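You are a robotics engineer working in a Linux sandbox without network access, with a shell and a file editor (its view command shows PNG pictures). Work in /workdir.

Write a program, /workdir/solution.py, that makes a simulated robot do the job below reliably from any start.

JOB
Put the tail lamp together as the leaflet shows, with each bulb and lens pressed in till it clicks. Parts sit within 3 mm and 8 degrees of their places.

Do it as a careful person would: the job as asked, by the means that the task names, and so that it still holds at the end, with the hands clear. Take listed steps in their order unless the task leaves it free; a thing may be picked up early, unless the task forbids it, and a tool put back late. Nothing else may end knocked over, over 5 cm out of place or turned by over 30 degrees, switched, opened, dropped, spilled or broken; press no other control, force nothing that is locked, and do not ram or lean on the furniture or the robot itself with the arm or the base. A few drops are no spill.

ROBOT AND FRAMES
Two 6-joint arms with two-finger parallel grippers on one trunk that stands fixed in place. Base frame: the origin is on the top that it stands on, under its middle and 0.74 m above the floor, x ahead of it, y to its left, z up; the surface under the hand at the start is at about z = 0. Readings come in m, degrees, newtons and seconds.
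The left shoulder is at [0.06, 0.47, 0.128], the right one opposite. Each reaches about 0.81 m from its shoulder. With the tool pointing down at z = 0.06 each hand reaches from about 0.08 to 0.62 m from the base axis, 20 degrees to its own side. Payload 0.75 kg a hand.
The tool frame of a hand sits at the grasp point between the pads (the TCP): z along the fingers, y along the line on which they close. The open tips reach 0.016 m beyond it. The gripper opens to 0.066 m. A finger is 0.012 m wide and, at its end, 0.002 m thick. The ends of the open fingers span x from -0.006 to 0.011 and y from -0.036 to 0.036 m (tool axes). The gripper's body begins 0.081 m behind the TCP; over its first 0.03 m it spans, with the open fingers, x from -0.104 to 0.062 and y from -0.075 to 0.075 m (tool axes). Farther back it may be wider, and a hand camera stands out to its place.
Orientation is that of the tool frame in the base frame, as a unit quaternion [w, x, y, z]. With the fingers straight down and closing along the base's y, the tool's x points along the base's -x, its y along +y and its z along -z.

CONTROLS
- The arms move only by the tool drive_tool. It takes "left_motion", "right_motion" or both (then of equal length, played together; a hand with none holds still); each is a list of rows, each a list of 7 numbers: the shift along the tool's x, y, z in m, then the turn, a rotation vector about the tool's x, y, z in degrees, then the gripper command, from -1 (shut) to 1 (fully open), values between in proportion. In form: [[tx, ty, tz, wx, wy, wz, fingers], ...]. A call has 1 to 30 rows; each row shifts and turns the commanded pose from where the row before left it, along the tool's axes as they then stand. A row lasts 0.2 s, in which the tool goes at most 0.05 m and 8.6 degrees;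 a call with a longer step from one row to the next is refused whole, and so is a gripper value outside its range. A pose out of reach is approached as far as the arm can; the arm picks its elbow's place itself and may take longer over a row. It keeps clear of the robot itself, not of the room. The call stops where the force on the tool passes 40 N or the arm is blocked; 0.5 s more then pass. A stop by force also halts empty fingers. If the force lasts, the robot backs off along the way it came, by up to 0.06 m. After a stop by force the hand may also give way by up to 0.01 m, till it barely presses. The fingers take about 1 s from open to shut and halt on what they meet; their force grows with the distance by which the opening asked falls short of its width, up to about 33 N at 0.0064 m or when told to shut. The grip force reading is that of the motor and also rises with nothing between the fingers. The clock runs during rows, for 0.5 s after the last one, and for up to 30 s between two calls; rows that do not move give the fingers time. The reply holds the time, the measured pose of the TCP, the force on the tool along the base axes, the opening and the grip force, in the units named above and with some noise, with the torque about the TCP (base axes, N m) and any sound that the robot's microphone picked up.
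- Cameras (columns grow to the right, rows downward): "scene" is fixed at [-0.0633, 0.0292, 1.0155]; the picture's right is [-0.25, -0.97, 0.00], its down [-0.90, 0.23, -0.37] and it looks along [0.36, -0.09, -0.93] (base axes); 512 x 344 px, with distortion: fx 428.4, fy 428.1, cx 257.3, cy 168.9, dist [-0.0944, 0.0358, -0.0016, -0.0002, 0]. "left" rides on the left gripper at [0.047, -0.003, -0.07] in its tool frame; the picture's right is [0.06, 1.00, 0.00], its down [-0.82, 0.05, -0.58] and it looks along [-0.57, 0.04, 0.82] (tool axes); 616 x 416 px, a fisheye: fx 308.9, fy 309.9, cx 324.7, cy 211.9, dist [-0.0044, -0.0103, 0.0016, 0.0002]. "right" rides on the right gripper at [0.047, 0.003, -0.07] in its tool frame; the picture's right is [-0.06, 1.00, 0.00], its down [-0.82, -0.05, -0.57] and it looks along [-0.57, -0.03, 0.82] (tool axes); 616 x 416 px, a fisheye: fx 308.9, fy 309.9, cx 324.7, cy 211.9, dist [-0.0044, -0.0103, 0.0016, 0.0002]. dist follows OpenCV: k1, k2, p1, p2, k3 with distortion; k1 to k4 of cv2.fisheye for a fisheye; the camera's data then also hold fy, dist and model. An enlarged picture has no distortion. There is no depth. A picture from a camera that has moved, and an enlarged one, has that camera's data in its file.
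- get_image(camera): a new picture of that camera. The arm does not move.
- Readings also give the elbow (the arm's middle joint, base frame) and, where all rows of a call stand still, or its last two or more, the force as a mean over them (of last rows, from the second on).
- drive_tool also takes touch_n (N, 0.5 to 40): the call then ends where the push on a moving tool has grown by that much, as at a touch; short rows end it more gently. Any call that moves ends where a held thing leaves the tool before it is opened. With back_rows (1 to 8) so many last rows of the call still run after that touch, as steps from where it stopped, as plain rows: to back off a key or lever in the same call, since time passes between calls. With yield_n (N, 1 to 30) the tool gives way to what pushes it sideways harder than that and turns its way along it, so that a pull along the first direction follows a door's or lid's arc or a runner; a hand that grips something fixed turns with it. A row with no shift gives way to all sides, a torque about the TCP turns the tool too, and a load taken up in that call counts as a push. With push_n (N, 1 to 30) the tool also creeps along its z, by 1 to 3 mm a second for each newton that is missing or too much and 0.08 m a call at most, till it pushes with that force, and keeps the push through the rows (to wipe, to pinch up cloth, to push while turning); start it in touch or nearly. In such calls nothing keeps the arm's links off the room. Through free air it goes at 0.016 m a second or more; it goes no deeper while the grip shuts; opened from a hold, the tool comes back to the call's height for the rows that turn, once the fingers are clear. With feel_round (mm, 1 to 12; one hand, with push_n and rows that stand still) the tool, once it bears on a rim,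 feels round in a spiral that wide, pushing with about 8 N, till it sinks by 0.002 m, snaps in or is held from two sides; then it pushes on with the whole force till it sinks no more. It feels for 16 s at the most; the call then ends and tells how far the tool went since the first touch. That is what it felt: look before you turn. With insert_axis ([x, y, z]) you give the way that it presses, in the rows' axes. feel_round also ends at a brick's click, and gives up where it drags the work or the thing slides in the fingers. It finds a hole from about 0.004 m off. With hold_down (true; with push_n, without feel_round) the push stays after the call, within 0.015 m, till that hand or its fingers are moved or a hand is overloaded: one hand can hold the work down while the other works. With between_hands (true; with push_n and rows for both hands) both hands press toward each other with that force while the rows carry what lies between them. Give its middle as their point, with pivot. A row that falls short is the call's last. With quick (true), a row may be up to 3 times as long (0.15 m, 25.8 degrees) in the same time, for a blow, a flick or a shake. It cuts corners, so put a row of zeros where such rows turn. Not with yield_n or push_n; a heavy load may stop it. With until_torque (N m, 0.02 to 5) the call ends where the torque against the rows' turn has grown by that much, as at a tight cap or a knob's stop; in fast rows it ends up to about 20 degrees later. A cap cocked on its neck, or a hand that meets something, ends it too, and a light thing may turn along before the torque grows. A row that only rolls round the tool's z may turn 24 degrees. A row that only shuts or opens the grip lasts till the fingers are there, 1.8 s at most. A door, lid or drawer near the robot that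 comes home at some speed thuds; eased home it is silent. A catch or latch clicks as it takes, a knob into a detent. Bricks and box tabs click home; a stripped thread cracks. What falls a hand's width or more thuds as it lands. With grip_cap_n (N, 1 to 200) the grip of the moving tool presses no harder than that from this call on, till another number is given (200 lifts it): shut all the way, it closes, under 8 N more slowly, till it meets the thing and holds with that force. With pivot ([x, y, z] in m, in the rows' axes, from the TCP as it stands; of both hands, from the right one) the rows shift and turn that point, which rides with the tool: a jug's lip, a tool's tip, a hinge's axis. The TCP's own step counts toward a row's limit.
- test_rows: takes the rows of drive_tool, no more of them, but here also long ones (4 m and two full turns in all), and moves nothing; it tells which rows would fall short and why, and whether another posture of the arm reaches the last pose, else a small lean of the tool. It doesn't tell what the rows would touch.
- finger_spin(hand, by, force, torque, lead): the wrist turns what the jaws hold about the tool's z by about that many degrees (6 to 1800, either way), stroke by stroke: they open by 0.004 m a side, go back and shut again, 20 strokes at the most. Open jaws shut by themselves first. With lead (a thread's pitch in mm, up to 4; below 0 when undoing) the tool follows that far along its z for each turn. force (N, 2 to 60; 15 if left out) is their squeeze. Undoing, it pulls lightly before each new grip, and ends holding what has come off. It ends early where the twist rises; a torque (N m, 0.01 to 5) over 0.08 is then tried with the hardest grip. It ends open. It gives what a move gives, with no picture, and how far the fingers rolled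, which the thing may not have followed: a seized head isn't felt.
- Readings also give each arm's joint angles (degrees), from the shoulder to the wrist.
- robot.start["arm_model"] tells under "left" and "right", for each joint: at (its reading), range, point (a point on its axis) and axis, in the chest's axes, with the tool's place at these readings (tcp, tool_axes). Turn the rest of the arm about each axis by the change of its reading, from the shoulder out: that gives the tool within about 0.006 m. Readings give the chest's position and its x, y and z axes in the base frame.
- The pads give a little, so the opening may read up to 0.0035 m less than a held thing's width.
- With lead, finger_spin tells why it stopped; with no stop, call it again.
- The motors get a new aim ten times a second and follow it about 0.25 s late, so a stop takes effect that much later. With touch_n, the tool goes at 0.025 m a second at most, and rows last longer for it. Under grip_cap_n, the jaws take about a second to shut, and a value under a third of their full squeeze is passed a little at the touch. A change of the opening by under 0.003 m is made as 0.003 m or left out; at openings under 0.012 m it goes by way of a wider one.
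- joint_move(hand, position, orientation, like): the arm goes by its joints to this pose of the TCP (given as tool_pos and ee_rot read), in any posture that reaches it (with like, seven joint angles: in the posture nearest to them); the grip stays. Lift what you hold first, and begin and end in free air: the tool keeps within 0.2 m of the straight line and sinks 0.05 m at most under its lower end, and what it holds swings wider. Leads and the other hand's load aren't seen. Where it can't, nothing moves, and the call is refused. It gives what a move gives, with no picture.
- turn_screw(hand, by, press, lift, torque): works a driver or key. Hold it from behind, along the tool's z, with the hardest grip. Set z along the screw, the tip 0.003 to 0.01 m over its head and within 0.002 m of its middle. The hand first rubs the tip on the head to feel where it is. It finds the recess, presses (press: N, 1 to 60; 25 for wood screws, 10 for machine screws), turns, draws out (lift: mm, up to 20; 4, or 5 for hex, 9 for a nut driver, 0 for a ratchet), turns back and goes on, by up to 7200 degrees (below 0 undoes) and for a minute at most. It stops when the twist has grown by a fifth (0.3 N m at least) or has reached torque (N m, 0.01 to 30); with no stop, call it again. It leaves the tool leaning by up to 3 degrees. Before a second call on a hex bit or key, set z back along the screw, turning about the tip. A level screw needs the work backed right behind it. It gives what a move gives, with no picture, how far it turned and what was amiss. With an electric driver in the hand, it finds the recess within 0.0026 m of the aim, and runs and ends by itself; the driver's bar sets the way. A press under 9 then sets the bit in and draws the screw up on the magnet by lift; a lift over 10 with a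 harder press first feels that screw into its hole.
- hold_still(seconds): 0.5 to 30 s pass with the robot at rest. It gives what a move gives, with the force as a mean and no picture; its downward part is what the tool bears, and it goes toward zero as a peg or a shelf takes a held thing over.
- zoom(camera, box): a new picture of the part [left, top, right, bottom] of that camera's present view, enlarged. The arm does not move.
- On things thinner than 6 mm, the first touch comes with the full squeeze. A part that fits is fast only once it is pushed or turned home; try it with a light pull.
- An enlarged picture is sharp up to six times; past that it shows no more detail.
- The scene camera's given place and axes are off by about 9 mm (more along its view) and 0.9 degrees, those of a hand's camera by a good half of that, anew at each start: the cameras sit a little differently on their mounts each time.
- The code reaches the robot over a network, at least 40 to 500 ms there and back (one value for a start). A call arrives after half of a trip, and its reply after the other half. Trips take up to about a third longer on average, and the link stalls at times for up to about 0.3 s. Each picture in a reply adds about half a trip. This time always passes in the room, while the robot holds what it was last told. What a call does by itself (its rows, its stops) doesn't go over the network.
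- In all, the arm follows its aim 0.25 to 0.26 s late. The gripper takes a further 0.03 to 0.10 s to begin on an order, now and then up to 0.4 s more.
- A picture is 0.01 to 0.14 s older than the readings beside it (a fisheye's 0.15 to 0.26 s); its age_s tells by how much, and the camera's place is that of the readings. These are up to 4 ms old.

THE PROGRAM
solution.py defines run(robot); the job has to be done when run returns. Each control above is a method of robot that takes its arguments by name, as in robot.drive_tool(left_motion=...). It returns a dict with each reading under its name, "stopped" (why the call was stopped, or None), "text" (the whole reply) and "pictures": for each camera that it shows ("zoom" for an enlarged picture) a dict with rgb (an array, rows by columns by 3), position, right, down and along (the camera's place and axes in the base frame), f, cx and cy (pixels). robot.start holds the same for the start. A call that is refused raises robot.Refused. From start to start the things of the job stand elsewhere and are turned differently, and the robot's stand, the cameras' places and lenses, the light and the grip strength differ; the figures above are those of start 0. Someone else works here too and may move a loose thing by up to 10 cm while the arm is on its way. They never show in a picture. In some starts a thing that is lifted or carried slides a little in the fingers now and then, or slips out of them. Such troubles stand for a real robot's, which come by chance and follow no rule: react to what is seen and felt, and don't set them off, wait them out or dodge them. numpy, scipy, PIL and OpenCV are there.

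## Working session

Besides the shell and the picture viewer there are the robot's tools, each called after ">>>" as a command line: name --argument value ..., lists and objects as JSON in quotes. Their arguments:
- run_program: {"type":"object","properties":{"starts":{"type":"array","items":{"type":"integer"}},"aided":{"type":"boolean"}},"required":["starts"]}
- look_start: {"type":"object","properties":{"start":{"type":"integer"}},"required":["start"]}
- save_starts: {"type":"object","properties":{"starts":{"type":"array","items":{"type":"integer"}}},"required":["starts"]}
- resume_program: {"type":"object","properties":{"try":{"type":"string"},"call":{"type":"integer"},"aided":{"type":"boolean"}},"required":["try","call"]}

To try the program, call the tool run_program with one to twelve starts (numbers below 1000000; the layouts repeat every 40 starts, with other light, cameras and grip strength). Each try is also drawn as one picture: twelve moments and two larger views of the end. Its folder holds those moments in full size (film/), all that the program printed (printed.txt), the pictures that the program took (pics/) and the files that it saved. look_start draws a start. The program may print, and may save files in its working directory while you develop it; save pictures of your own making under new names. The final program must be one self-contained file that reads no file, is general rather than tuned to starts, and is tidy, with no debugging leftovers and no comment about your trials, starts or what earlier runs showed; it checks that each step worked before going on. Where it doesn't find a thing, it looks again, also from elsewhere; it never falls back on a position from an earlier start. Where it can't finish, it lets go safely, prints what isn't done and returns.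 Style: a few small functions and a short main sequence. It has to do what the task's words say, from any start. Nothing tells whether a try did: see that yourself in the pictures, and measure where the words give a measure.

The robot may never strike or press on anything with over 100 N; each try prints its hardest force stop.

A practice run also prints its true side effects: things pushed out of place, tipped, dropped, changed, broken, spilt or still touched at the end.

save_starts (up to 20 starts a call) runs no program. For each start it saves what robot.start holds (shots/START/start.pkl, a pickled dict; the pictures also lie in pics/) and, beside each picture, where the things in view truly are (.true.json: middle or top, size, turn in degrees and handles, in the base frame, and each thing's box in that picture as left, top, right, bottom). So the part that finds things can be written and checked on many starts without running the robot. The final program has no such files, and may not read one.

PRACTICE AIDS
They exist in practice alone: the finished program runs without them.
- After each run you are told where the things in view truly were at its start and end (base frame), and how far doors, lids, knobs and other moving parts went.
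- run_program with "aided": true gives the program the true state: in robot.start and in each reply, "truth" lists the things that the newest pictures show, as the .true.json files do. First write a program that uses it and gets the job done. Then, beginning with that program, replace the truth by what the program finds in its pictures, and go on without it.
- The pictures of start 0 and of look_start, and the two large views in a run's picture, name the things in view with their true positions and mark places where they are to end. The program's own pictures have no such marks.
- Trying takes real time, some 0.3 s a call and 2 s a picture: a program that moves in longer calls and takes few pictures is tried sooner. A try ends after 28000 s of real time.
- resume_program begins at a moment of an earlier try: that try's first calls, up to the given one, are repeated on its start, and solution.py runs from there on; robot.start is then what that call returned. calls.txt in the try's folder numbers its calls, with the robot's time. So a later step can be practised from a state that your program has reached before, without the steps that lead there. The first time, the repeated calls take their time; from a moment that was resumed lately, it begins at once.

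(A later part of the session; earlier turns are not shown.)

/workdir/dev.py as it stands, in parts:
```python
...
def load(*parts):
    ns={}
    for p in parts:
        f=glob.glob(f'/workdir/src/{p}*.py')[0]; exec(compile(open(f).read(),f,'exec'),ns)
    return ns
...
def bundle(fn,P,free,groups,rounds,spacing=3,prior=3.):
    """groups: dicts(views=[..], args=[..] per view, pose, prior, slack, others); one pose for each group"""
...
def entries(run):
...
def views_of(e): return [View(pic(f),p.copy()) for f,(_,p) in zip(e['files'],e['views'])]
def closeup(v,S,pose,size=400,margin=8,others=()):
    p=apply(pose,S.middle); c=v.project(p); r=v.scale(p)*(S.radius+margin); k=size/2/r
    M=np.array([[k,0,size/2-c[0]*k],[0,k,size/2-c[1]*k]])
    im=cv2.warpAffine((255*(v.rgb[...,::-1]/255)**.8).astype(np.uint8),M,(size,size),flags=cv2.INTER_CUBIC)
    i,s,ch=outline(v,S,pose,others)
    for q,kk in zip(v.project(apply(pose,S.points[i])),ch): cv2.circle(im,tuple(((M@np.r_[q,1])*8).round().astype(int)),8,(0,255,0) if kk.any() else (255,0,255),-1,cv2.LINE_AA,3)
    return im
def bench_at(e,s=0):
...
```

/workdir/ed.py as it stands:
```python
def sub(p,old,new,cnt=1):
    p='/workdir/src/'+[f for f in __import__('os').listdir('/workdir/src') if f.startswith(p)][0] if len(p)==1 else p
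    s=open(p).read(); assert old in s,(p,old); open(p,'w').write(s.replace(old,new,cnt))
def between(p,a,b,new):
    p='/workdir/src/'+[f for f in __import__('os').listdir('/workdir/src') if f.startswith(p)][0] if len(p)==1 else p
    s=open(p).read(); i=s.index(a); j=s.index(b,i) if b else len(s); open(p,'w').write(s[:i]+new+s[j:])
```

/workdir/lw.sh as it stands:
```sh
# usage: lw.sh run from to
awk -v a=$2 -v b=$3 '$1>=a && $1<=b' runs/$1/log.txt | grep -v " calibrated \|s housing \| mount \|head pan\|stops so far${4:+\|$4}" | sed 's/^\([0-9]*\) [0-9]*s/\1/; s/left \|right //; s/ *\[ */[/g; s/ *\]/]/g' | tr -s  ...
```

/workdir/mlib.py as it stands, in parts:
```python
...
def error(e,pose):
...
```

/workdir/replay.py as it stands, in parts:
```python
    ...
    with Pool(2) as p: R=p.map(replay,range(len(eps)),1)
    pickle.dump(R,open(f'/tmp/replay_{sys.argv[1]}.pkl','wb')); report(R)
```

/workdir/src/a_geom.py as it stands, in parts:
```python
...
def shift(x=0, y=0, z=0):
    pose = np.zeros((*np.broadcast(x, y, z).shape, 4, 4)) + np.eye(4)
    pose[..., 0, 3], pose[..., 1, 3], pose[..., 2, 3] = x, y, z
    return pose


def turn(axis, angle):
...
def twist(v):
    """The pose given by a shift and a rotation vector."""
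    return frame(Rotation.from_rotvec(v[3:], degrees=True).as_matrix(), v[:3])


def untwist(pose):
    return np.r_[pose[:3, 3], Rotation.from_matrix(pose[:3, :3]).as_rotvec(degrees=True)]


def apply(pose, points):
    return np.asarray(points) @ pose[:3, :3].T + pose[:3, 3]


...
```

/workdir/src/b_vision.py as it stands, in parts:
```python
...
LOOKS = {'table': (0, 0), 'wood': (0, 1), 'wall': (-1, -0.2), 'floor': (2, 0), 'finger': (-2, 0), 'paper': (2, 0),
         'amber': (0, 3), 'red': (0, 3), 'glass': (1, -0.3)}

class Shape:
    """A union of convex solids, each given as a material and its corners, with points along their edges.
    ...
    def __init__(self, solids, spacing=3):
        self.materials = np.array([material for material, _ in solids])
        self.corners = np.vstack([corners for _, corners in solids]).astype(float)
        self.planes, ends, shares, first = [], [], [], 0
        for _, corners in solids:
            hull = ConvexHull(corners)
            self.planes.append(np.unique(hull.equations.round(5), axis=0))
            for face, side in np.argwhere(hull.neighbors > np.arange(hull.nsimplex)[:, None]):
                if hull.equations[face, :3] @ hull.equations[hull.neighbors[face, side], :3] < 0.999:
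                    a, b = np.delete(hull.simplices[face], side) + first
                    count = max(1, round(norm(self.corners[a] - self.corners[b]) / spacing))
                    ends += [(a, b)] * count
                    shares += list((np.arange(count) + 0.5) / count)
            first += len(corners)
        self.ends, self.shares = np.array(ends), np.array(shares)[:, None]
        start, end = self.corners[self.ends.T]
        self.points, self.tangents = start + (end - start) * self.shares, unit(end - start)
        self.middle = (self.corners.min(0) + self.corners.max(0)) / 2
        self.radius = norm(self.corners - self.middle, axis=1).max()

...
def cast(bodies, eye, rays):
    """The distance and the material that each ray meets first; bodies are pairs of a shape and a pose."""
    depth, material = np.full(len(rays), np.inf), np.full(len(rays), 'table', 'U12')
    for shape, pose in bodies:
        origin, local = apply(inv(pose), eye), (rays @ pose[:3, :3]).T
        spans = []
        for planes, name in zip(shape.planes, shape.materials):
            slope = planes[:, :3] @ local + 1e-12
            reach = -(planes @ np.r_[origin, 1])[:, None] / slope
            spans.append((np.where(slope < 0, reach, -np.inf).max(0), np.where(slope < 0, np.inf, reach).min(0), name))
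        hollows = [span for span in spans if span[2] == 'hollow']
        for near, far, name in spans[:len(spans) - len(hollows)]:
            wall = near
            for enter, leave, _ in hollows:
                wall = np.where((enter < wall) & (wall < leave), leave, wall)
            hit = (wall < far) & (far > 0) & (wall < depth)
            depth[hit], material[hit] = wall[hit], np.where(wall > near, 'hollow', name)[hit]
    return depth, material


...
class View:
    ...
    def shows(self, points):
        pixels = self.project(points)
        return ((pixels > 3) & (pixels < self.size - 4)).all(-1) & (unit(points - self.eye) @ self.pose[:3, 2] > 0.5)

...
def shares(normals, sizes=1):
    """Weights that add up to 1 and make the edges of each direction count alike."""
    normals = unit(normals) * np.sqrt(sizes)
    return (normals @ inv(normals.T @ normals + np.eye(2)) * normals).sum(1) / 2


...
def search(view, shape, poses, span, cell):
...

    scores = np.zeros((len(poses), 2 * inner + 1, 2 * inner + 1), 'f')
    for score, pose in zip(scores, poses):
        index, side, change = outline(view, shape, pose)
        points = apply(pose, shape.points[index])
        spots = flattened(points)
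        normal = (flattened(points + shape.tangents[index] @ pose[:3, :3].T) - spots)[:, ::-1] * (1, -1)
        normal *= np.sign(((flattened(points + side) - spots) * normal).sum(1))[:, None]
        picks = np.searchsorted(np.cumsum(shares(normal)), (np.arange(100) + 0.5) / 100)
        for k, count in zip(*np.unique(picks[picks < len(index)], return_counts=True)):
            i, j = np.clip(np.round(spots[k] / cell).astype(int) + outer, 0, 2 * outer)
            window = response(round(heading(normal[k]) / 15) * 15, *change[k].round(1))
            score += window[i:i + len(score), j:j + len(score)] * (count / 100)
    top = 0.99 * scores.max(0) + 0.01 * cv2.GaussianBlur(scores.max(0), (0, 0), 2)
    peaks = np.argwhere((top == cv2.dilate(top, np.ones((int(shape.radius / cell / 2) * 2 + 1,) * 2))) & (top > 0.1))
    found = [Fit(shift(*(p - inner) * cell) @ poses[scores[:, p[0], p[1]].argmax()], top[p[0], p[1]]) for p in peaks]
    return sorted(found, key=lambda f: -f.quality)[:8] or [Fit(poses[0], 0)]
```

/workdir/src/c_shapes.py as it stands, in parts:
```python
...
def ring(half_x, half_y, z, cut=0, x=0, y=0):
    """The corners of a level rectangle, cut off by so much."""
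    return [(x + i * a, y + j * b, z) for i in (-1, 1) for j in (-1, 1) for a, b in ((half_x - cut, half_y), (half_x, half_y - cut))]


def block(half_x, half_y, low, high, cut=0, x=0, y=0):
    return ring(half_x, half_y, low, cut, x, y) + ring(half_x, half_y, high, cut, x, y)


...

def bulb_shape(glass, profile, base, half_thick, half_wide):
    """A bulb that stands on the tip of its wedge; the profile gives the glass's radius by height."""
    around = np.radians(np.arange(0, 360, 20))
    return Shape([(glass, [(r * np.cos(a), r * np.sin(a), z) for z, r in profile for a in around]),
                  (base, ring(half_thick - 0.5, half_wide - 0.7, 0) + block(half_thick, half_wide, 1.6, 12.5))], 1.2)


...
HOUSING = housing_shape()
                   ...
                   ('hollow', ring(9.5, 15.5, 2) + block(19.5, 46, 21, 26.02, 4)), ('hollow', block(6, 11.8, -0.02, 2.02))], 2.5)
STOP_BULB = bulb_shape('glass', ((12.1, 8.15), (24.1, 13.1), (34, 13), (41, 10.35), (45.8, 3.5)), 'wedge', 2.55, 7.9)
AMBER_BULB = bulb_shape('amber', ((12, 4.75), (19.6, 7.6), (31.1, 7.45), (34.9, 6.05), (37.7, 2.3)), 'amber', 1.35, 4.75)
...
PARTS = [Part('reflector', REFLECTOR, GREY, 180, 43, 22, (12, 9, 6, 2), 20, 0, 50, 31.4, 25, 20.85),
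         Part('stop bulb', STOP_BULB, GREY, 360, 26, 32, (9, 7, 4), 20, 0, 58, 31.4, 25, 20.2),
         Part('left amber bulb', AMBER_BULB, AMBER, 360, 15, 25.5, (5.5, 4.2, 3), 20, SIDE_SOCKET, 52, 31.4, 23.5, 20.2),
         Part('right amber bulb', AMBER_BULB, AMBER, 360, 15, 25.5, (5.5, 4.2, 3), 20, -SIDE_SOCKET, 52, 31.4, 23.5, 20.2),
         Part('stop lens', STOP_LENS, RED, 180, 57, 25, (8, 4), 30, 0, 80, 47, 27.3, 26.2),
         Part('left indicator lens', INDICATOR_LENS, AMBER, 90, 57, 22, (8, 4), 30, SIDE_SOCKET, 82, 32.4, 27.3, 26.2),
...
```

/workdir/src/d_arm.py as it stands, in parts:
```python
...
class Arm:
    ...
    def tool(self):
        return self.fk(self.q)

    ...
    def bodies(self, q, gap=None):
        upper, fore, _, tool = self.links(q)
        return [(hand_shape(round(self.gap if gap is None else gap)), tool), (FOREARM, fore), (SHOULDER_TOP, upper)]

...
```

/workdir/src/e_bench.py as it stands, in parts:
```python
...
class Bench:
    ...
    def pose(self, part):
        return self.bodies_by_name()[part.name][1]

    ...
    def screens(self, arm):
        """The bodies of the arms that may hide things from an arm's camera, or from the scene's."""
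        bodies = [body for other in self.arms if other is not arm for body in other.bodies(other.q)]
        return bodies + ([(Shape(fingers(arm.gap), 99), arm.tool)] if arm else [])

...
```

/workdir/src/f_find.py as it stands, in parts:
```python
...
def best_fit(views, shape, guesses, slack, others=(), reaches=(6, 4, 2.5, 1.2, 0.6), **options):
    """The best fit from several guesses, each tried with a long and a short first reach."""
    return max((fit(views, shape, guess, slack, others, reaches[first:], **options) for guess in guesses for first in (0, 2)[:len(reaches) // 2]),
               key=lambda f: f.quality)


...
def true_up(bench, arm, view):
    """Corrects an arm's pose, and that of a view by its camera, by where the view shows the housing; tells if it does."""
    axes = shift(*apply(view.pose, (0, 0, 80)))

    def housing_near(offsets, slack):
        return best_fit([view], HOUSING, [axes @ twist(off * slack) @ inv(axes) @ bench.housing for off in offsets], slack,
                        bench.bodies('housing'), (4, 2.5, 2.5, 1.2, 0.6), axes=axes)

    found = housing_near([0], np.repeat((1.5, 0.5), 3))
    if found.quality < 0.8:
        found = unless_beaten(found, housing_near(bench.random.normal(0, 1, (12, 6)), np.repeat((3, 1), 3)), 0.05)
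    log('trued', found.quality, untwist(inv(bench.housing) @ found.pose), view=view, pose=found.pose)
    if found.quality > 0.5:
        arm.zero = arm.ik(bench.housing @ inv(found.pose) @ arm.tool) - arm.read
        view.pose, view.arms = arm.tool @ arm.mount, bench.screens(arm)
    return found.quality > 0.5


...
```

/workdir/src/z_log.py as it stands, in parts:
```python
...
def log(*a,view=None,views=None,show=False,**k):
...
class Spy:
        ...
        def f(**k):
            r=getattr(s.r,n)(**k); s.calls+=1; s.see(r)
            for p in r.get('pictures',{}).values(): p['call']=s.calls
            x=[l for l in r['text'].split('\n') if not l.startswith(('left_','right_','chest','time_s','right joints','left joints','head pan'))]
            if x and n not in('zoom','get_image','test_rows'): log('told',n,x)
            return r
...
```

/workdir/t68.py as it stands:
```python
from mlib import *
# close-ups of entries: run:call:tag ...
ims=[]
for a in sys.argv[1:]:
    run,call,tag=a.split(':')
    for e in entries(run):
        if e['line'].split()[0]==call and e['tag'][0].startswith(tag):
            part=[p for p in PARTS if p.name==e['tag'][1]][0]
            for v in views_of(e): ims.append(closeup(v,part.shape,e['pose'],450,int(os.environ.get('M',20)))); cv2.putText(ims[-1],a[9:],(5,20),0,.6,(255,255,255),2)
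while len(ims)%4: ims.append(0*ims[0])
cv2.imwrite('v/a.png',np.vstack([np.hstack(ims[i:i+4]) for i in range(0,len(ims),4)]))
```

```bash
cd /workdir && W=175 sh lw.sh 035_start34 164 200 "told\|knock\|spot" | grep trued; echo; cat > t76.py <<'E'
from mlib import *
# true_up jumps: first at a viewpoint vs repeated
for run in sorted(glob.glob('runs/'+sys.argv[1])):
    L=entries(run[5:]); last={}; 
    for k,e in enumerate(L):
        if e['tag'][0]=='gripped': last={}
        if e['tag'][0]=='trued':
            V=e['views'][0][1]; b=bench_at(e,3); arm=min(b.arms,key=lambda a:norm((a.tool@a.mount-V)[:3,3]))
            nx=next(x for x in L[k:] if x['tag'][0] in('measured','in place'))
            T=e['pose']@inv(b.housing); p=apply(b.housing,(0,[p for p in PARTS if p.name==nx['tag'][1]][0].y,35)); d=(apply(T,p)-p)@V[:3,:3]
            kind='place' if nx['tag'][0]=='in place' else 'again' if arm.name in last else 'first'
            last[arm.name]=1
            if norm(d[:2])>(2 if kind=='again' else 4) or abs(d[2])>(3.5 if kind=='again' else 5): print(run[7:],e['line'].split()[0],nx['tag'][1],arm.name,kind,round(e['tag'][1],2),d.round(1),untwist(T)[3:].round(1))
E
python3 t76.py '035_*'
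```

```text
167 trued 0.97[0.5 -0.1 0.2 -0.1 -0.1 0.1]
167 trued 0.72[0. -0. 0.1 -0. 0. -0.1]
170 trued 0.83[7.4 -1.1 8. 1.4 -0.5 -1.5]
170 trued 0.68[0.1 -0.1 0. -0.1 -0. 0.1]
174 trued 0.62[-3. -0.8 1.5 0. -0.7 -0.5]
174 trued 0.71[-0.1 -0.1 -0.1 -0.1 0. 0.]
180 trued 0.69[1.4 -6.4 3.6 -0.6 -0.3 0.9]
180 trued 0.72[0.3 0.2 -0. 0.1 0. -0.1]
186 trued 0.56[-1.8 -3.5 4.8 -0.4 2. 1.5]
186 trued 0.66[0.1 0.1 -0.1 -0. -0.2 0.1]
190 trued 0.43[2.9 0.4 0.2 -0. -0.6 0.1]
190 trued 0.68[0. -0.1 -0. -0. 0. -0.]
193 trued 0.69[7.7 -3.3 0.5 -0.4 -2.1 -0.6]
193 trued 0.65[-0.1 0. 0. 0. 0.1 -0.1]
200 trued 0.67[1.7 2. 4.4 -0.7 -1.2 -0.4]
200 trued 0.71[0.1 0. 0.1 0. -0. -0.]

5_start0 152 stop bulb right first 0.78 [ 0.9  0.7 -9.5] [-0.9 -1.5  0.2]
5_start0 173 stop bulb right again 0.75 [ 1.2 -1.9  9.9] [0.2 0.5 0.1]
5_start1 417 right indicator lens left again 0.73 [-0.9  2.  -4.7] [ 0.4  0.4 -0.1]
5_start2 137 reflector right first 0.78 [ 1.5 -3.8 -0. ] [-0.4 -0.5  0.2]
5_start3 223 stop bulb right again 0.75 [ 2.2 -3.9 -2.6] [ 0.8  0.  -0.4]
5_start3 227 stop bulb left again 0.82 [-1.8 -0.9 -1. ] [-0.3 -0.4  0.2]
5_start3 453 right amber bulb right first 0.74 [-1.9 -0.8 -7.2] [-1.  -0.1  0.3]
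5_start3 458 right amber bulb right again 0.82 [-0.3  0.7  4.3] [ 0.5 -0.1 -0.7]
5_start34 170 stop bulb left again 0.83 [6.5 8.  3.3] [ 1.4 -0.6 -1.5]
5_start34 174 stop bulb left again 0.62 [-3.7  1.1  0.4] [ 0.  -0.7 -0.5]
5_start34 180 stop bulb left again 0.69 [0.  2.9 6.5] [-0.6 -0.3  0.9]
5_start34 186 stop bulb left again 0.56 [0.  4.4 3.9] [-0.4  2.   1.5]
5_start34 190 stop bulb left again 0.43 [ 2.4  0.5 -0.8] [-0.1 -0.6  0.1]
5_start34 193 stop bulb left again 0.69 [5.9 0.3 4. ] [-0.4 -2.1 -0.6]
5_start34 200 stop bulb left again 0.67 [ 1.   4.7 -1.7] [-0.7 -1.2 -0.4]
5_start34 272 stop bulb right first 0.83 [ 1.8 -3.8 -0.4] [-0.6 -0.3  0.3]
5_start35 499 left indicator lens left again 0.66 [ 1.7 -2.5 -6. ] [ 0.9 -0.2  0.1]
5_start5 173 stop bulb left again 0.78 [-0.8 -2.1 -5.8] [-0.5 -0.4  0.2]
5_start5 195 stop bulb left again 0.78 [-0.3  2.1  1.3] [1.  0.4 0.4]
5_start5 205 stop bulb left again 0.77 [1.7 1.2 7.2] [-0.7  0.4 -0.5]
5_start6 371 left indicator lens left again 0.57 [-0.5  1.3  4.4] [-0.4 -1.7  0.2]
5_start9 186 stop bulb left again 0.81 [-0.2  2.3  0.9] [-0.6 -0.  -0.1]
5_start9 189 stop bulb right again 0.82 [-1.3 -0.2 -4.1] [-0.3  0.3  0.5]
```

```bash
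cd /workdir && M=6 python3 t68.py 035_start3:172:measured 035_start3:219:measured 035_start3:227:measured 035_start3:243:measured 035_start34:158:measured 035_start34:167:measured
```

```text
(no output)
```

View /workdir/v/a.png

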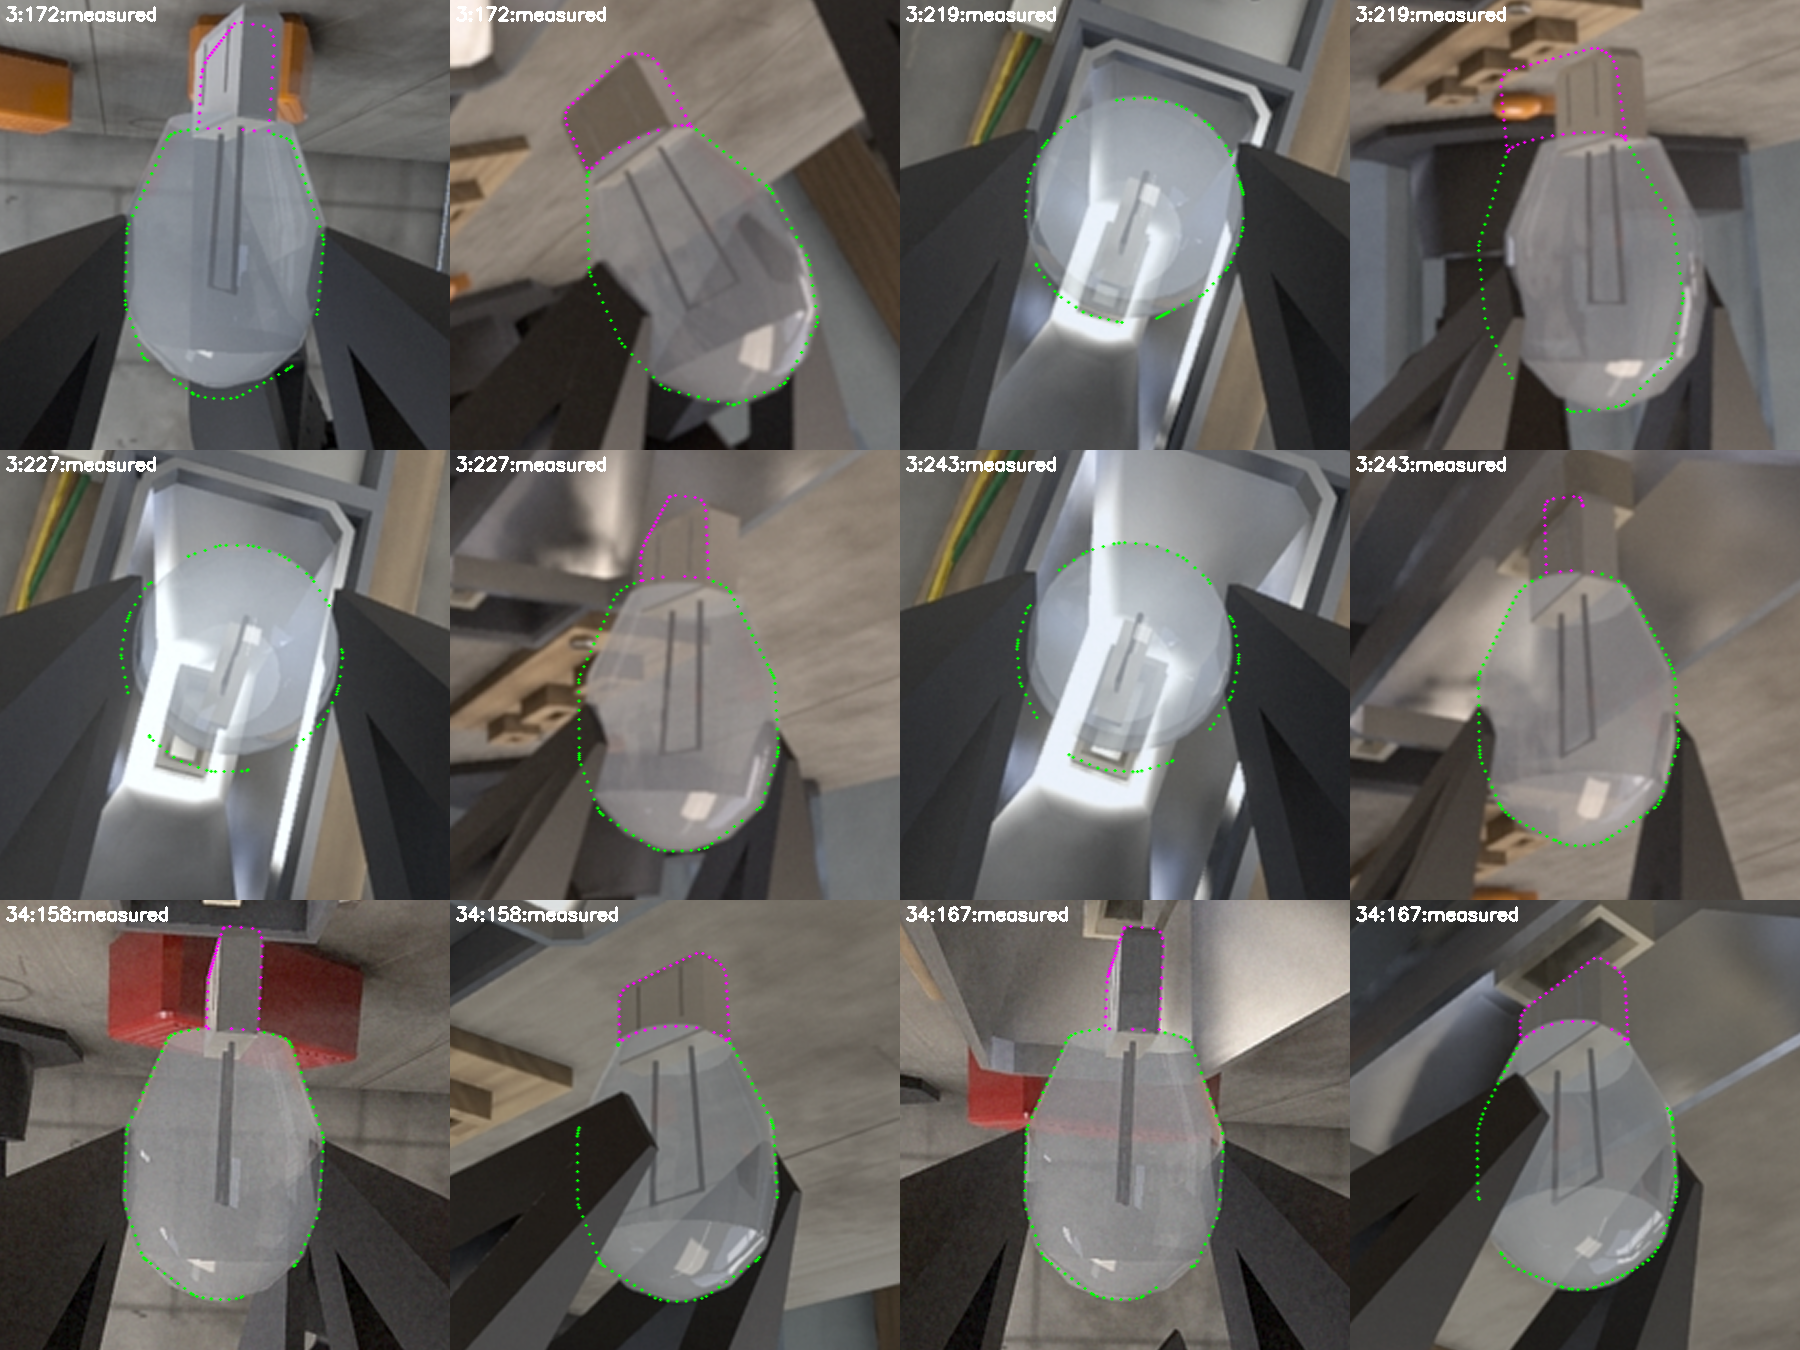

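```bash
cd /workdir && python3 - <<'E'
from ed import *
sub('b','''            hit = (wall < far) & (far > 0) & (wall < depth)
            depth[hit], material[hit] = wall[hit], np.where(wall > near, 'hollow', name)[hit]
''','''            surface = far if name == 'glass' else wall
            hit = (wall < far) & (far > 0) & (surface < depth)
            depth[hit], material[hit] = surface[hit], np.where(wall > near, 'hollow', name)[hit]
''')
sub('b','''    """The distance and the material that each ray meets first; bodies are pairs of a shape and a pose."""''',
'''    """The distance and the material that each ray meets first; bodies are pairs of a shape and a pose.

    Glass is met at its far side, so that what lies within it shows.
    """''')
sub('b',"'glass': (1, -0.3)}","'glass': (1, -0.3), 'wire': (-2, -0.3)}")
between('f','''    axes = shift(*apply(view.pose, (0, 0, 80)))''','''    log('trued',''','''    is_first = (arm.zero == arm.usual_zero).all()
    axes, slack = shift(*apply(view.pose, (0, 0, 80))), np.repeat((2, 0.7) if is_first else (1, 0.3), 3)
    offsets = [np.zeros(6), *bench.random.normal(0, 1.2, (12 * is_first, 6))]
    fits = [best_fit([view], HOUSING, [axes @ twist(off * slack) @ inv(axes) @ bench.housing], slack, bench.bodies('housing'),
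                     (4, 2.5, 2.5, 1.2, 0.6), axes=axes) for off in offsets]
    found = max(fits, key=lambda f: f.quality - 0.01 * norm(untwist(inv(axes) @ f.pose @ inv(bench.housing) @ axes) / slack) ** 2)
''')
sub('f','''by where the view shows the housing; tells if it does."""''','''by where the view shows the housing; tells if it does.

    The first correction after a travel may be large, later ones only small.
    """''')
E
cat > t77.py <<'E'
from mlib import *
def fn(P):
    around=np.radians(np.arange(0,360,20)); prof=((12.1, 8.15), (24.1, 13.1), (34, 13), (41, 10.35), (45.8, 3.5))
    return [('glass',[(r*np.cos(a),r*np.sin(a),z) for z,r in prof for a in around]),('wedge',ring(2.05,7.2,0)+block(2.55,7.9,1.6,12.5)),
      *[('wire',block(P['t'],P['t'],P['z0'],P['zt'],y=s*P['w'])) for s in (-1,1)],('wire',block(P['f'],P['w'],P['zf']-P['f'],P['zf']+P['f']))]
G=[]
for run in sorted(glob.glob('runs/03[45]_*')):
    n=0
    for e in entries(run[5:]):
        if e['tag'][0]=='measured' and e['tag'][1]=='stop bulb' and e['tag'][2]>.8 and len(e['files'])==2 and n<1:
            e['part']=PARTS[1]; x=error(e,e['pose'])
            if x is None or abs(x[3])>3: continue
            b=bench_at(e,3); V=views_of(e); n+=1; O=[]
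            for v in V: O.append(b.screens(min(b.arms,key=lambda a:norm((a.tool@a.mount-v.pose)[:3,3]))))
            G.append(dict(views=V,prior=e['pose']@turn('z',-x[3]),slack=(1,1,1,1,1,1),others=O))
print(len(G))
P=dict(t=.3,w=3.8,z0=13,zt=35,zf=35,f=.2)
for r in ((2.5,1.5),(1,1),(.7,.5,.5)): P=bundle(fn,P,['w','zf']+(['t'] if r[0]<1 else []),G,r,1.2); P['zt']=P['zf']
S=Shape(fn(P),1.2)
cv2.imwrite('v/a.png',np.vstack([np.hstack([closeup(v,S,g['pose'],450,2,o) for g in G[i:i+2] for v,o in zip(g['views'],g['others'])]) for i in (0,2,4)]))
E
python3 t77.py
```

```text
23
1.5 q 0.888 res 0.164 w=3.81(0.05) zf=34.41(0.16)
1 q 0.852 res 0.123 w=3.80(0.03) zf=34.27(0.11)
0.5 q 0.79 res 0.08 w=3.79(0.02) zf=34.23(0.06) t=0.33(0.01)
```

View /workdir/v/a.png

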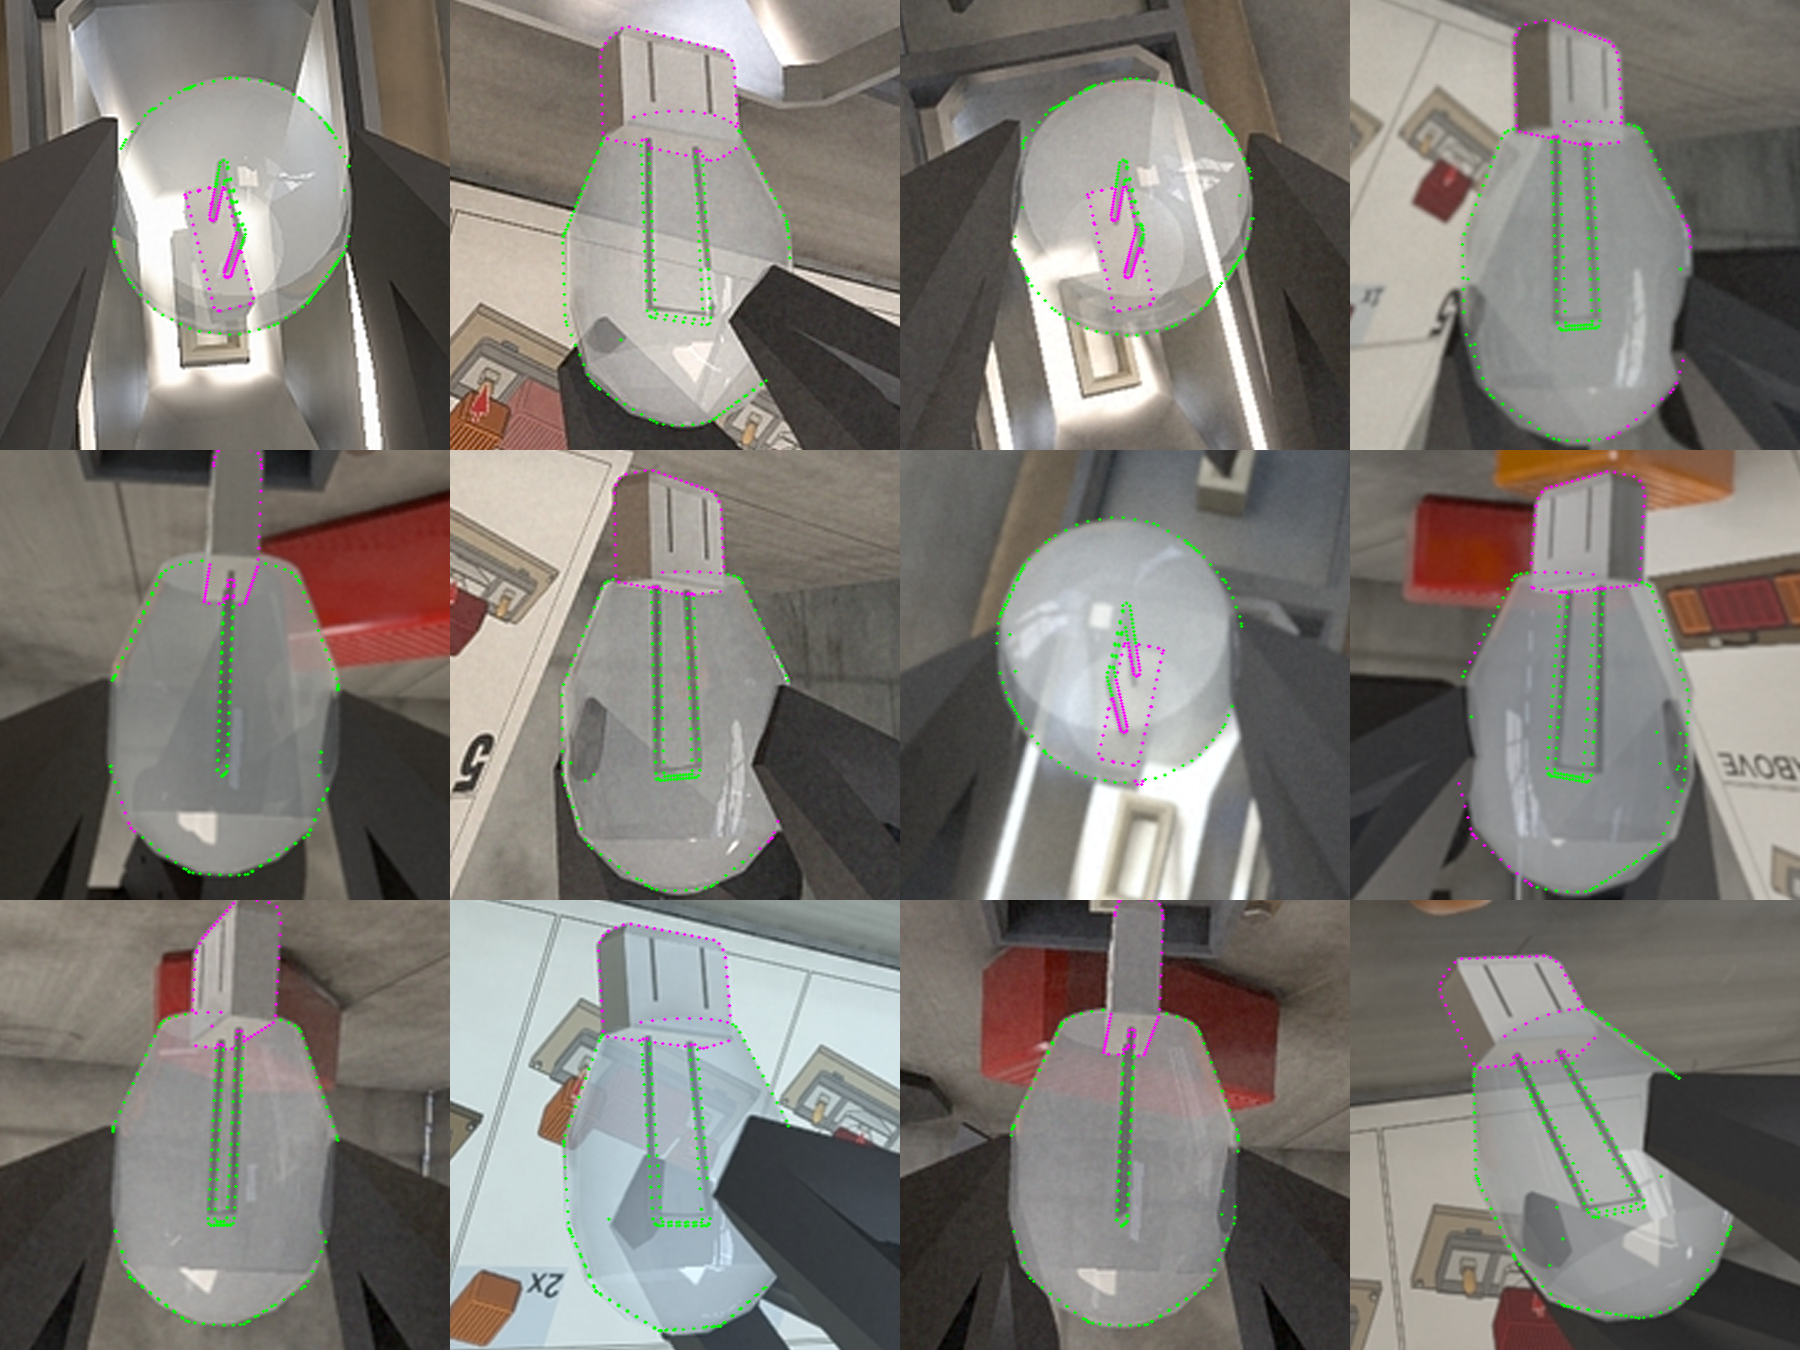

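```bash
cd /workdir && sed -i 's/^P=dict(t=.3,w=3.8,z0=13,zt=35,zf=35,f=.2)/P=dict(t=.3,w=3.7,z0=13,zt=33.2,zf=33.2,f=.25)/; s/for r in ((2.5,1.5),(1,1),(.7,.5,.5))/for r in ((1.5,1.5),(1,1,1),(.7,.5,.5))/' t77.py && python3 t77.py
```

```text
23
1.5 q 0.929 res 0.145 w=3.79(0.05) zf=33.20(0.07)
1 q 0.895 res 0.107 w=3.80(0.03) zf=33.18(0.05)
0.5 q 0.826 res 0.075 w=3.79(0.02) zf=33.17(0.03) t=0.33(0.01)
```

View /workdir/v/a.png

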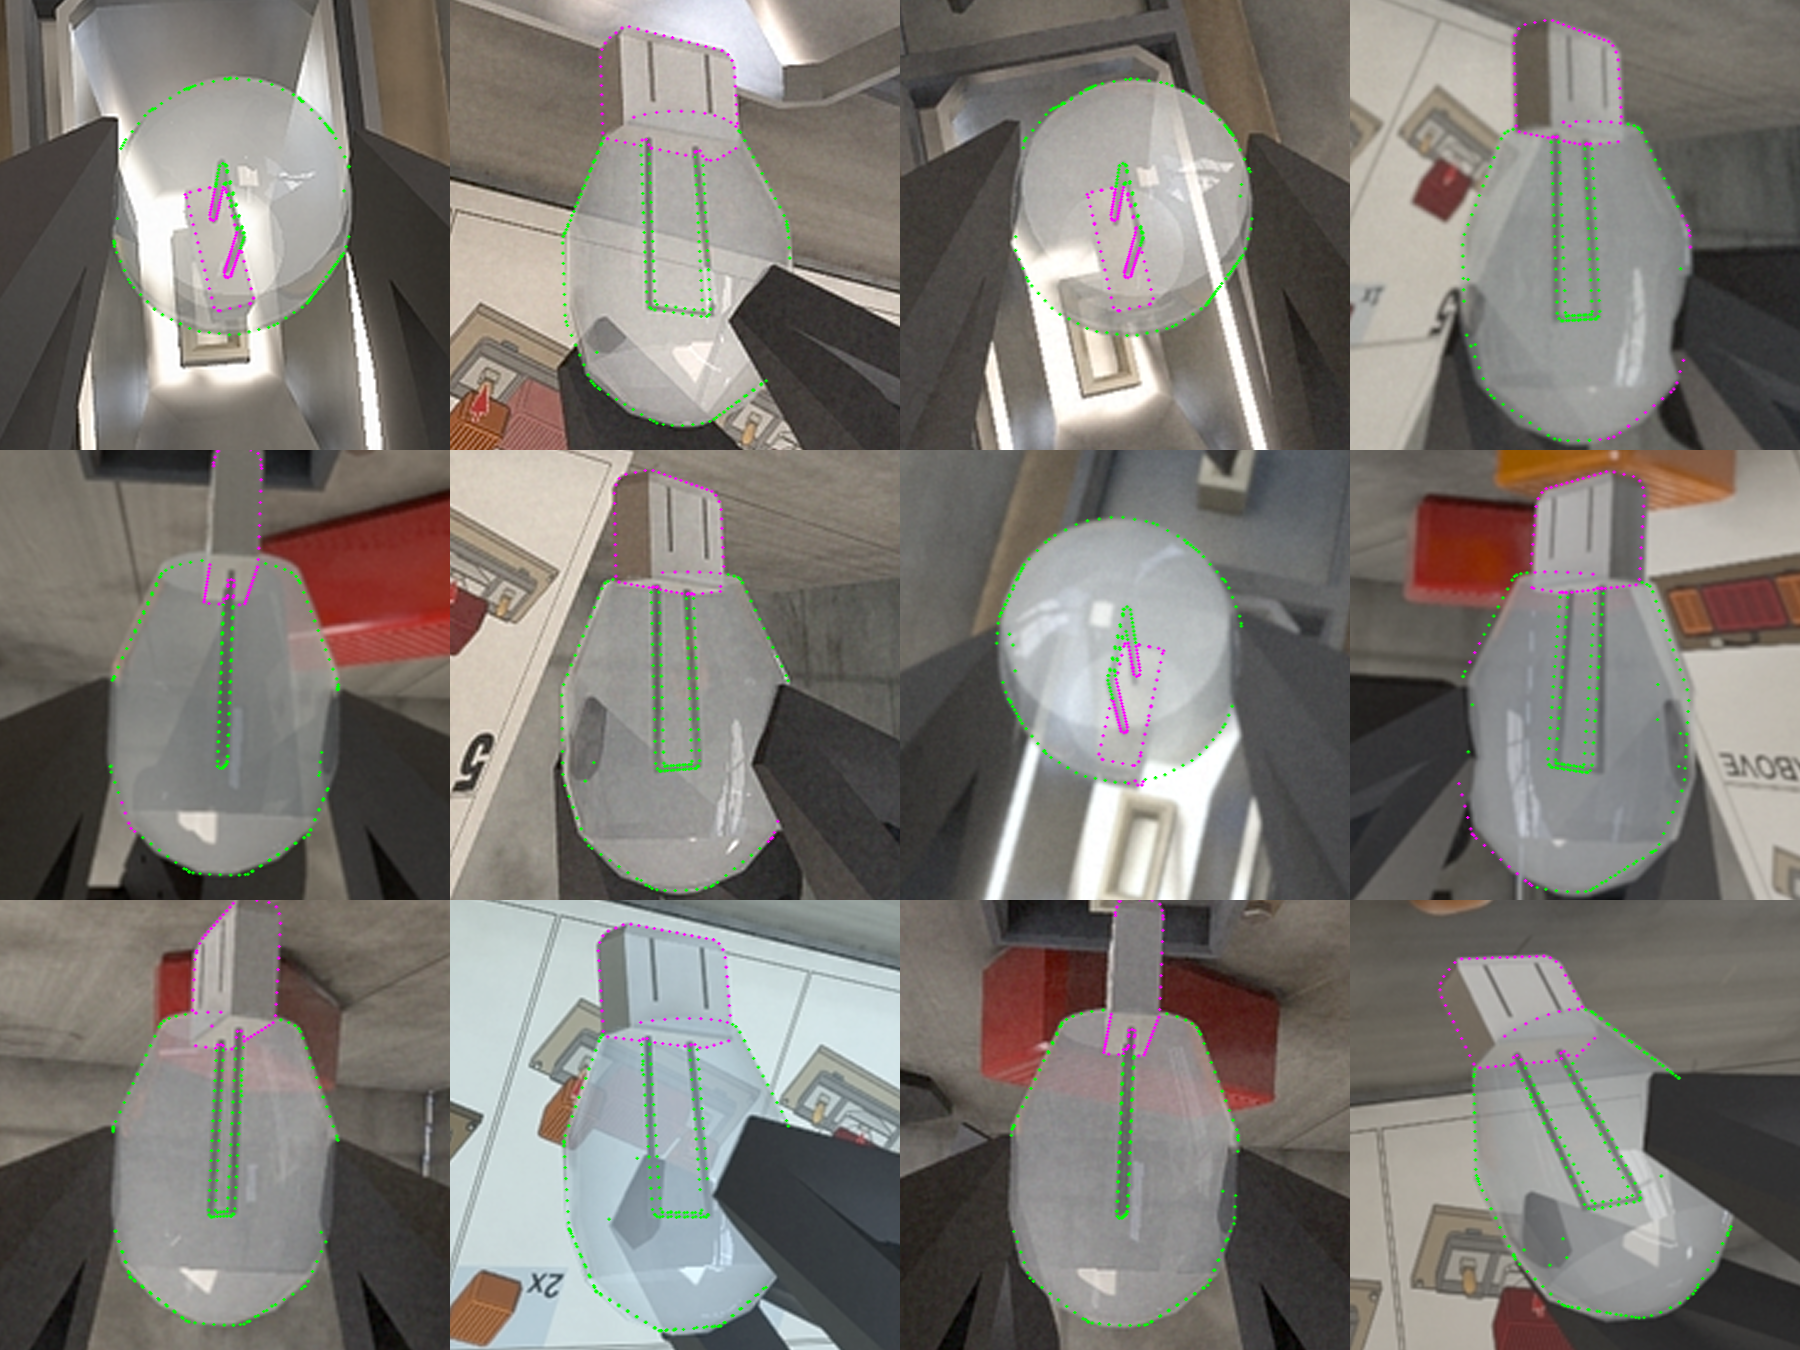

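```bash
cd /workdir && python3 - <<'E'
from ed import *
sub('b','''        self.planes, ends, shares, first = [], [], [], 0
        for _, corners in solids:''','''        self.planes, ends, shares, first = [], [], [], 0
        for _, corners in solids:''')
sub('b','''        start, end = self.corners[self.ends.T]
''','''        self.on_wire = np.array([material == 'wire' for material, corners in solids for _ in corners])[self.ends[:, 0]]
        start, end = self.corners[self.ends.T]
''')
sub('b','''        picks = np.searchsorted(np.cumsum(shares(normal)), ''','''        picks = np.searchsorted(np.cumsum(shares(normal * ~shape.on_wire[index, None])), ''')
sub('c','''def bulb_shape(glass, profile, base, half_thick, half_wide):''','''def bulb_shape(glass, profile, base, half_thick, half_wide, *wires):''')
sub('c','''block(half_thick, half_wide, 1.6, 12.5))], 1.2)''','''block(half_thick, half_wide, 1.6, 12.5)),
                  *[('wire', corners) for corners in wires]], 1.2)''')
sub('c',''', 'wedge', 2.55, 7.9)''',''', 'wedge', 2.55, 7.9,
                       block(0.33, 0.33, 13, 33.2, y=-3.8), block(0.33, 0.33, 13, 33.2, y=3.8), block(0.25, 3.8, 32.9, 33.4))''')
E
cat t66.py; rm -rf /tmp/tu; time N=9 python3 replay.py d '035_*' "stop bulb"
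```

```text
from mlib import *
from multiprocessing import Pool
E=[e for g in sys.argv[1].split(',') for run in sorted(glob.glob(f'runs/{g}')) for e in entries(run[5:]) if e['tag'][0]=='examined' and not e.update(run=run[9:]) and (not e['fallen'] or os.environ.get('FALLEN')) and any(s in e['tag'][1] for s in sys.argv[2].split(','))]
def one(n):
    e=E[n]; part=[p for p in PARTS if p.name==e['tag'][1]][0]; b=bench_at(e,3); V=views_of(e); t=time.time()
    f=examine(b,part,V,e['poses'],e['fallen']); T=[t for t in e['true'] if part.name.replace('left ','').replace('right ','') in t['name']]
    c=apply(f.pose,part.shape.middle); d=min([np.array(t['centre'])*1000-c for t in T]+[np.full(3,99.)],key=norm)
    c0=apply(e['pose'],part.shape.middle); d0=min([np.array(t['centre'])*1000-c0 for t in T]+[np.full(3,99.)],key=norm)
    return dict(run=e['run'],call=e['line'].split()[0],part=part.name,old=e['tag'][2],q=f.quality,d=d,d0=d0,pose=f.pose,pose0=e['pose'],t=time.time()-t,ribs=rib_bonus(V,part,f.pose))
with Pool(2) as p: R=p.map(one,range(len(E)),1)
pickle.dump(R,open('/tmp/t66.pkl','wb'))
for name in ('reflector','stop bulb','amber','stop lens','indicator'):
    M=[r for r in R if name in r['part'] and norm(r['d'])<14]; F=[r for r in R if name in r['part'] and norm(r['d'])>=14]
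    if M: print(name,len(M),'q old',np.percentile([r['old'] for r in M],(0,10,50)),'new',np.percentile([r['q'] for r in M],(0,10,50)),'dz old',np.percentile([abs(r['d0'][2]) for r in M],(50,90,100)),'new',np.percentile([abs(r['d'][2]) for r in M],(50,90,100)),'t %.1f'%np.mean([r['t'] for r in M]),'false',[(r['run'],r['call'],round(r['old'],2),round(r['q'],2)) for r in F])
stop bulb  low0 old n 66 lat  0.8  3.1  3.6 | z  0.7  3.4  5.1 | yaw  1.1 10.8 44.3 | tilt  0.6  2.5  5.8 
stop bulb  low0 new n 66 lat  0.6  2.4  3.5 | z  0.3  0.9  1.2 | yaw  0.5  1.3 70.4 | tilt  0.6  0.9  2.0 | t 5.6
stop bulb  low1 old n 27 lat  0.7  8.3 10.1 | z  0.5  3.9  8.1 | yaw  0.8  2.3  6.1 | tilt  0.6  2.7  4.0 
stop bulb  low1 new n 27 lat  0.5  1.0  3.1 | z  0.3  0.7  0.8 | yaw  0.4  1.5  3.6 | tilt  0.5  1.4  6.5 | t 4.3
real	4m19.082s
user	8m18.512s
sys	0m3.117s
```

```bash
cd /workdir && cat > rp.py <<'E'
# print replay outliers: python3 rp.py name [lat] [yaw] [tilt]
import pickle,sys,numpy as np
np.set_printoptions(precision=1,suppress=True,linewidth=200)
lat,yaw,tilt=[float(x) for x in sys.argv[2:5]] or (1.8,4,3)
for ep in pickle.load(open(f'/tmp/replay_{sys.argv[1]}.pkl','rb')):
    for m in ep:
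        if m['new'] is not None and (abs(m['new'][4])>tilt or abs(m['new'][3])>yaw or np.hypot(*m['new'][:2])>lat): print(m['run'][2:].replace('_start',':'),m['call'],m['part'][:12],m['low'],'new',m['new'],*[tuple(round(float(y),2) for y in x[1:3]) if x[0]=='knocked' else round(float(x[1]),2) for x in m['logs'] if x[0] in('knocked','trued')])
E
python3 rp.py d; grep "calibrated\|mount\|housing" runs/035_start3/log.txt | cut -c1-200 | tail -8
```

```text
5:0 158 stop bulb 0 new [-0.8  0.6  1.  24.4 -0. ] 0.85 0.65 (0.71, 0.71)
5:0 161 stop bulb 0 new [-1.6 -0.   1.1 21.9 -0.4] 0.86 0.65 (0.7, 0.71)
5:3 223 stop bulb 0 new [-2.6  0.2  0.2 -0.1 -0.7] 0.77 0.67 (0.61, 0.75)
5:3 227 stop bulb 0 new [-3.4 -0.6 -0.1  0.3 -0.7] 0.81 0.7 (0.7, 0.72)
5:3 231 stop bulb 0 new [-3.4 -0.3 -0.2 -0.6 -1.1] 0.79 0.68 (0.73, 0.74)
5:3 237 stop bulb 0 new [-2.5 -0.9 -0.3  0.7 -0.7] 0.77 0.69 (0.65, 0.67)
5:3 243 stop bulb 0 new [-2.6  0.  -0.2 -0.3 -1.3] 0.83 0.65 (0.71, 0.73)
5:3 249 stop bulb 0 new [-2.4  0.4  0.3  2.6  0.5] 0.82 0.68 (0.65, 0.67)
5:3 255 stop bulb 0 new [-2.5  0.1  0.2  3.5  1.3] 0.8 0.64 (0.64, 0.67)
5:3 258 stop bulb 1 new [-2.2 -0.3 -0.   3.6  6.5] 0.83 0.66 (0.6, 0.62)
5:3 318 stop bulb 0 new [ 1.3  1.4 -0.7  1.   0.2] 0.87 0.71 (0.87, 0.87)
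5:34 272 stop bulb 0 new [ -0.4   0.2  -0.3 -70.4  -1.3] 0.75 0.85 (0.61, 0.64)
5:34 278 stop bulb 0 new [  0.3   0.8   0.1 -33.2  -0.1] 0.76 0.82 (0.56, 0.57)
5:35 269 stop bulb 0 new [-2.4  0.3  0.6 -0.5 -0.2] 0.74 0.72 (0.69, 0.69)
5:35 272 stop bulb 1 new [-3.1 -0.4 -0.   1.6 -0.8] 0.79 0.71 (0.71, 0.71)
5:4 203 stop bulb 0 new [-1.4 -1.5 -0.6  0.2  0.3] 0.72 0.77 (0.87, 0.86)
29 68s housing right 0.75907993 [-1.7  2.  -0.8  0.5  0.1 -0.1]
29 68s calibrated [  0.4   0.3  -0.2  -3.2  -0.5  -1.2   1.1  -0.   -0.    0.2   0.4   0.   -1.2   0.4  -1.3   2.1   0.7  -1.1   0.2  -0.   -0.1  -0.1   0.4  -0.  271.7 -15.7   0.1] [0.7 0.4 0.4 0.5 0
31 75s housing right 0.6617365 [-0.2 -2.8 -0.8 -0.2  0.4 -0.1]
31 75s calibrated [  0.8   0.3  -0.2  -3.2  -0.5  -1.2   1.1  -0.   -0.    0.2   0.4   0.   -0.7  -0.2  -0.5   1.9   0.2  -0.2   0.4  -0.1  -0.1  -0.1   0.6  -0.  268.2 -17.2  -0.4] [0.7 0.4 1.  0.5 0
35 86s housing right 0.65218216 [-0.9 -0.2  1.6  0.2  0.   0.3]
35 86s calibrated [  0.9   0.3  -0.2  -3.2  -0.5  -1.2   1.1  -0.   -0.1   0.2   0.4   0.   -0.7  -0.1  -0.6   1.9   0.4  -0.3   0.5  -0.2   0.   -0.2   0.6  -0.  268.1 -17.4  -0.3] [0.6 0.4 1.5 0.5 0
37 91s housing right 0.80311596 [-0.1 -1.6  0.8 -0.6  0.2 -0. ]
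37 91s calibrated [  0.9   0.3  -0.2  -3.2  -0.5  -1.2   1.1  -0.   -0.1   0.2   0.4   0.   -0.6  -0.3  -0.2   1.9   0.1  -0.1   0.4  -0.2   0.   -0.2   0.5  -0.  267.3 -17.7  -0.4] [0.9 0.6 1.5 0.9 0
```

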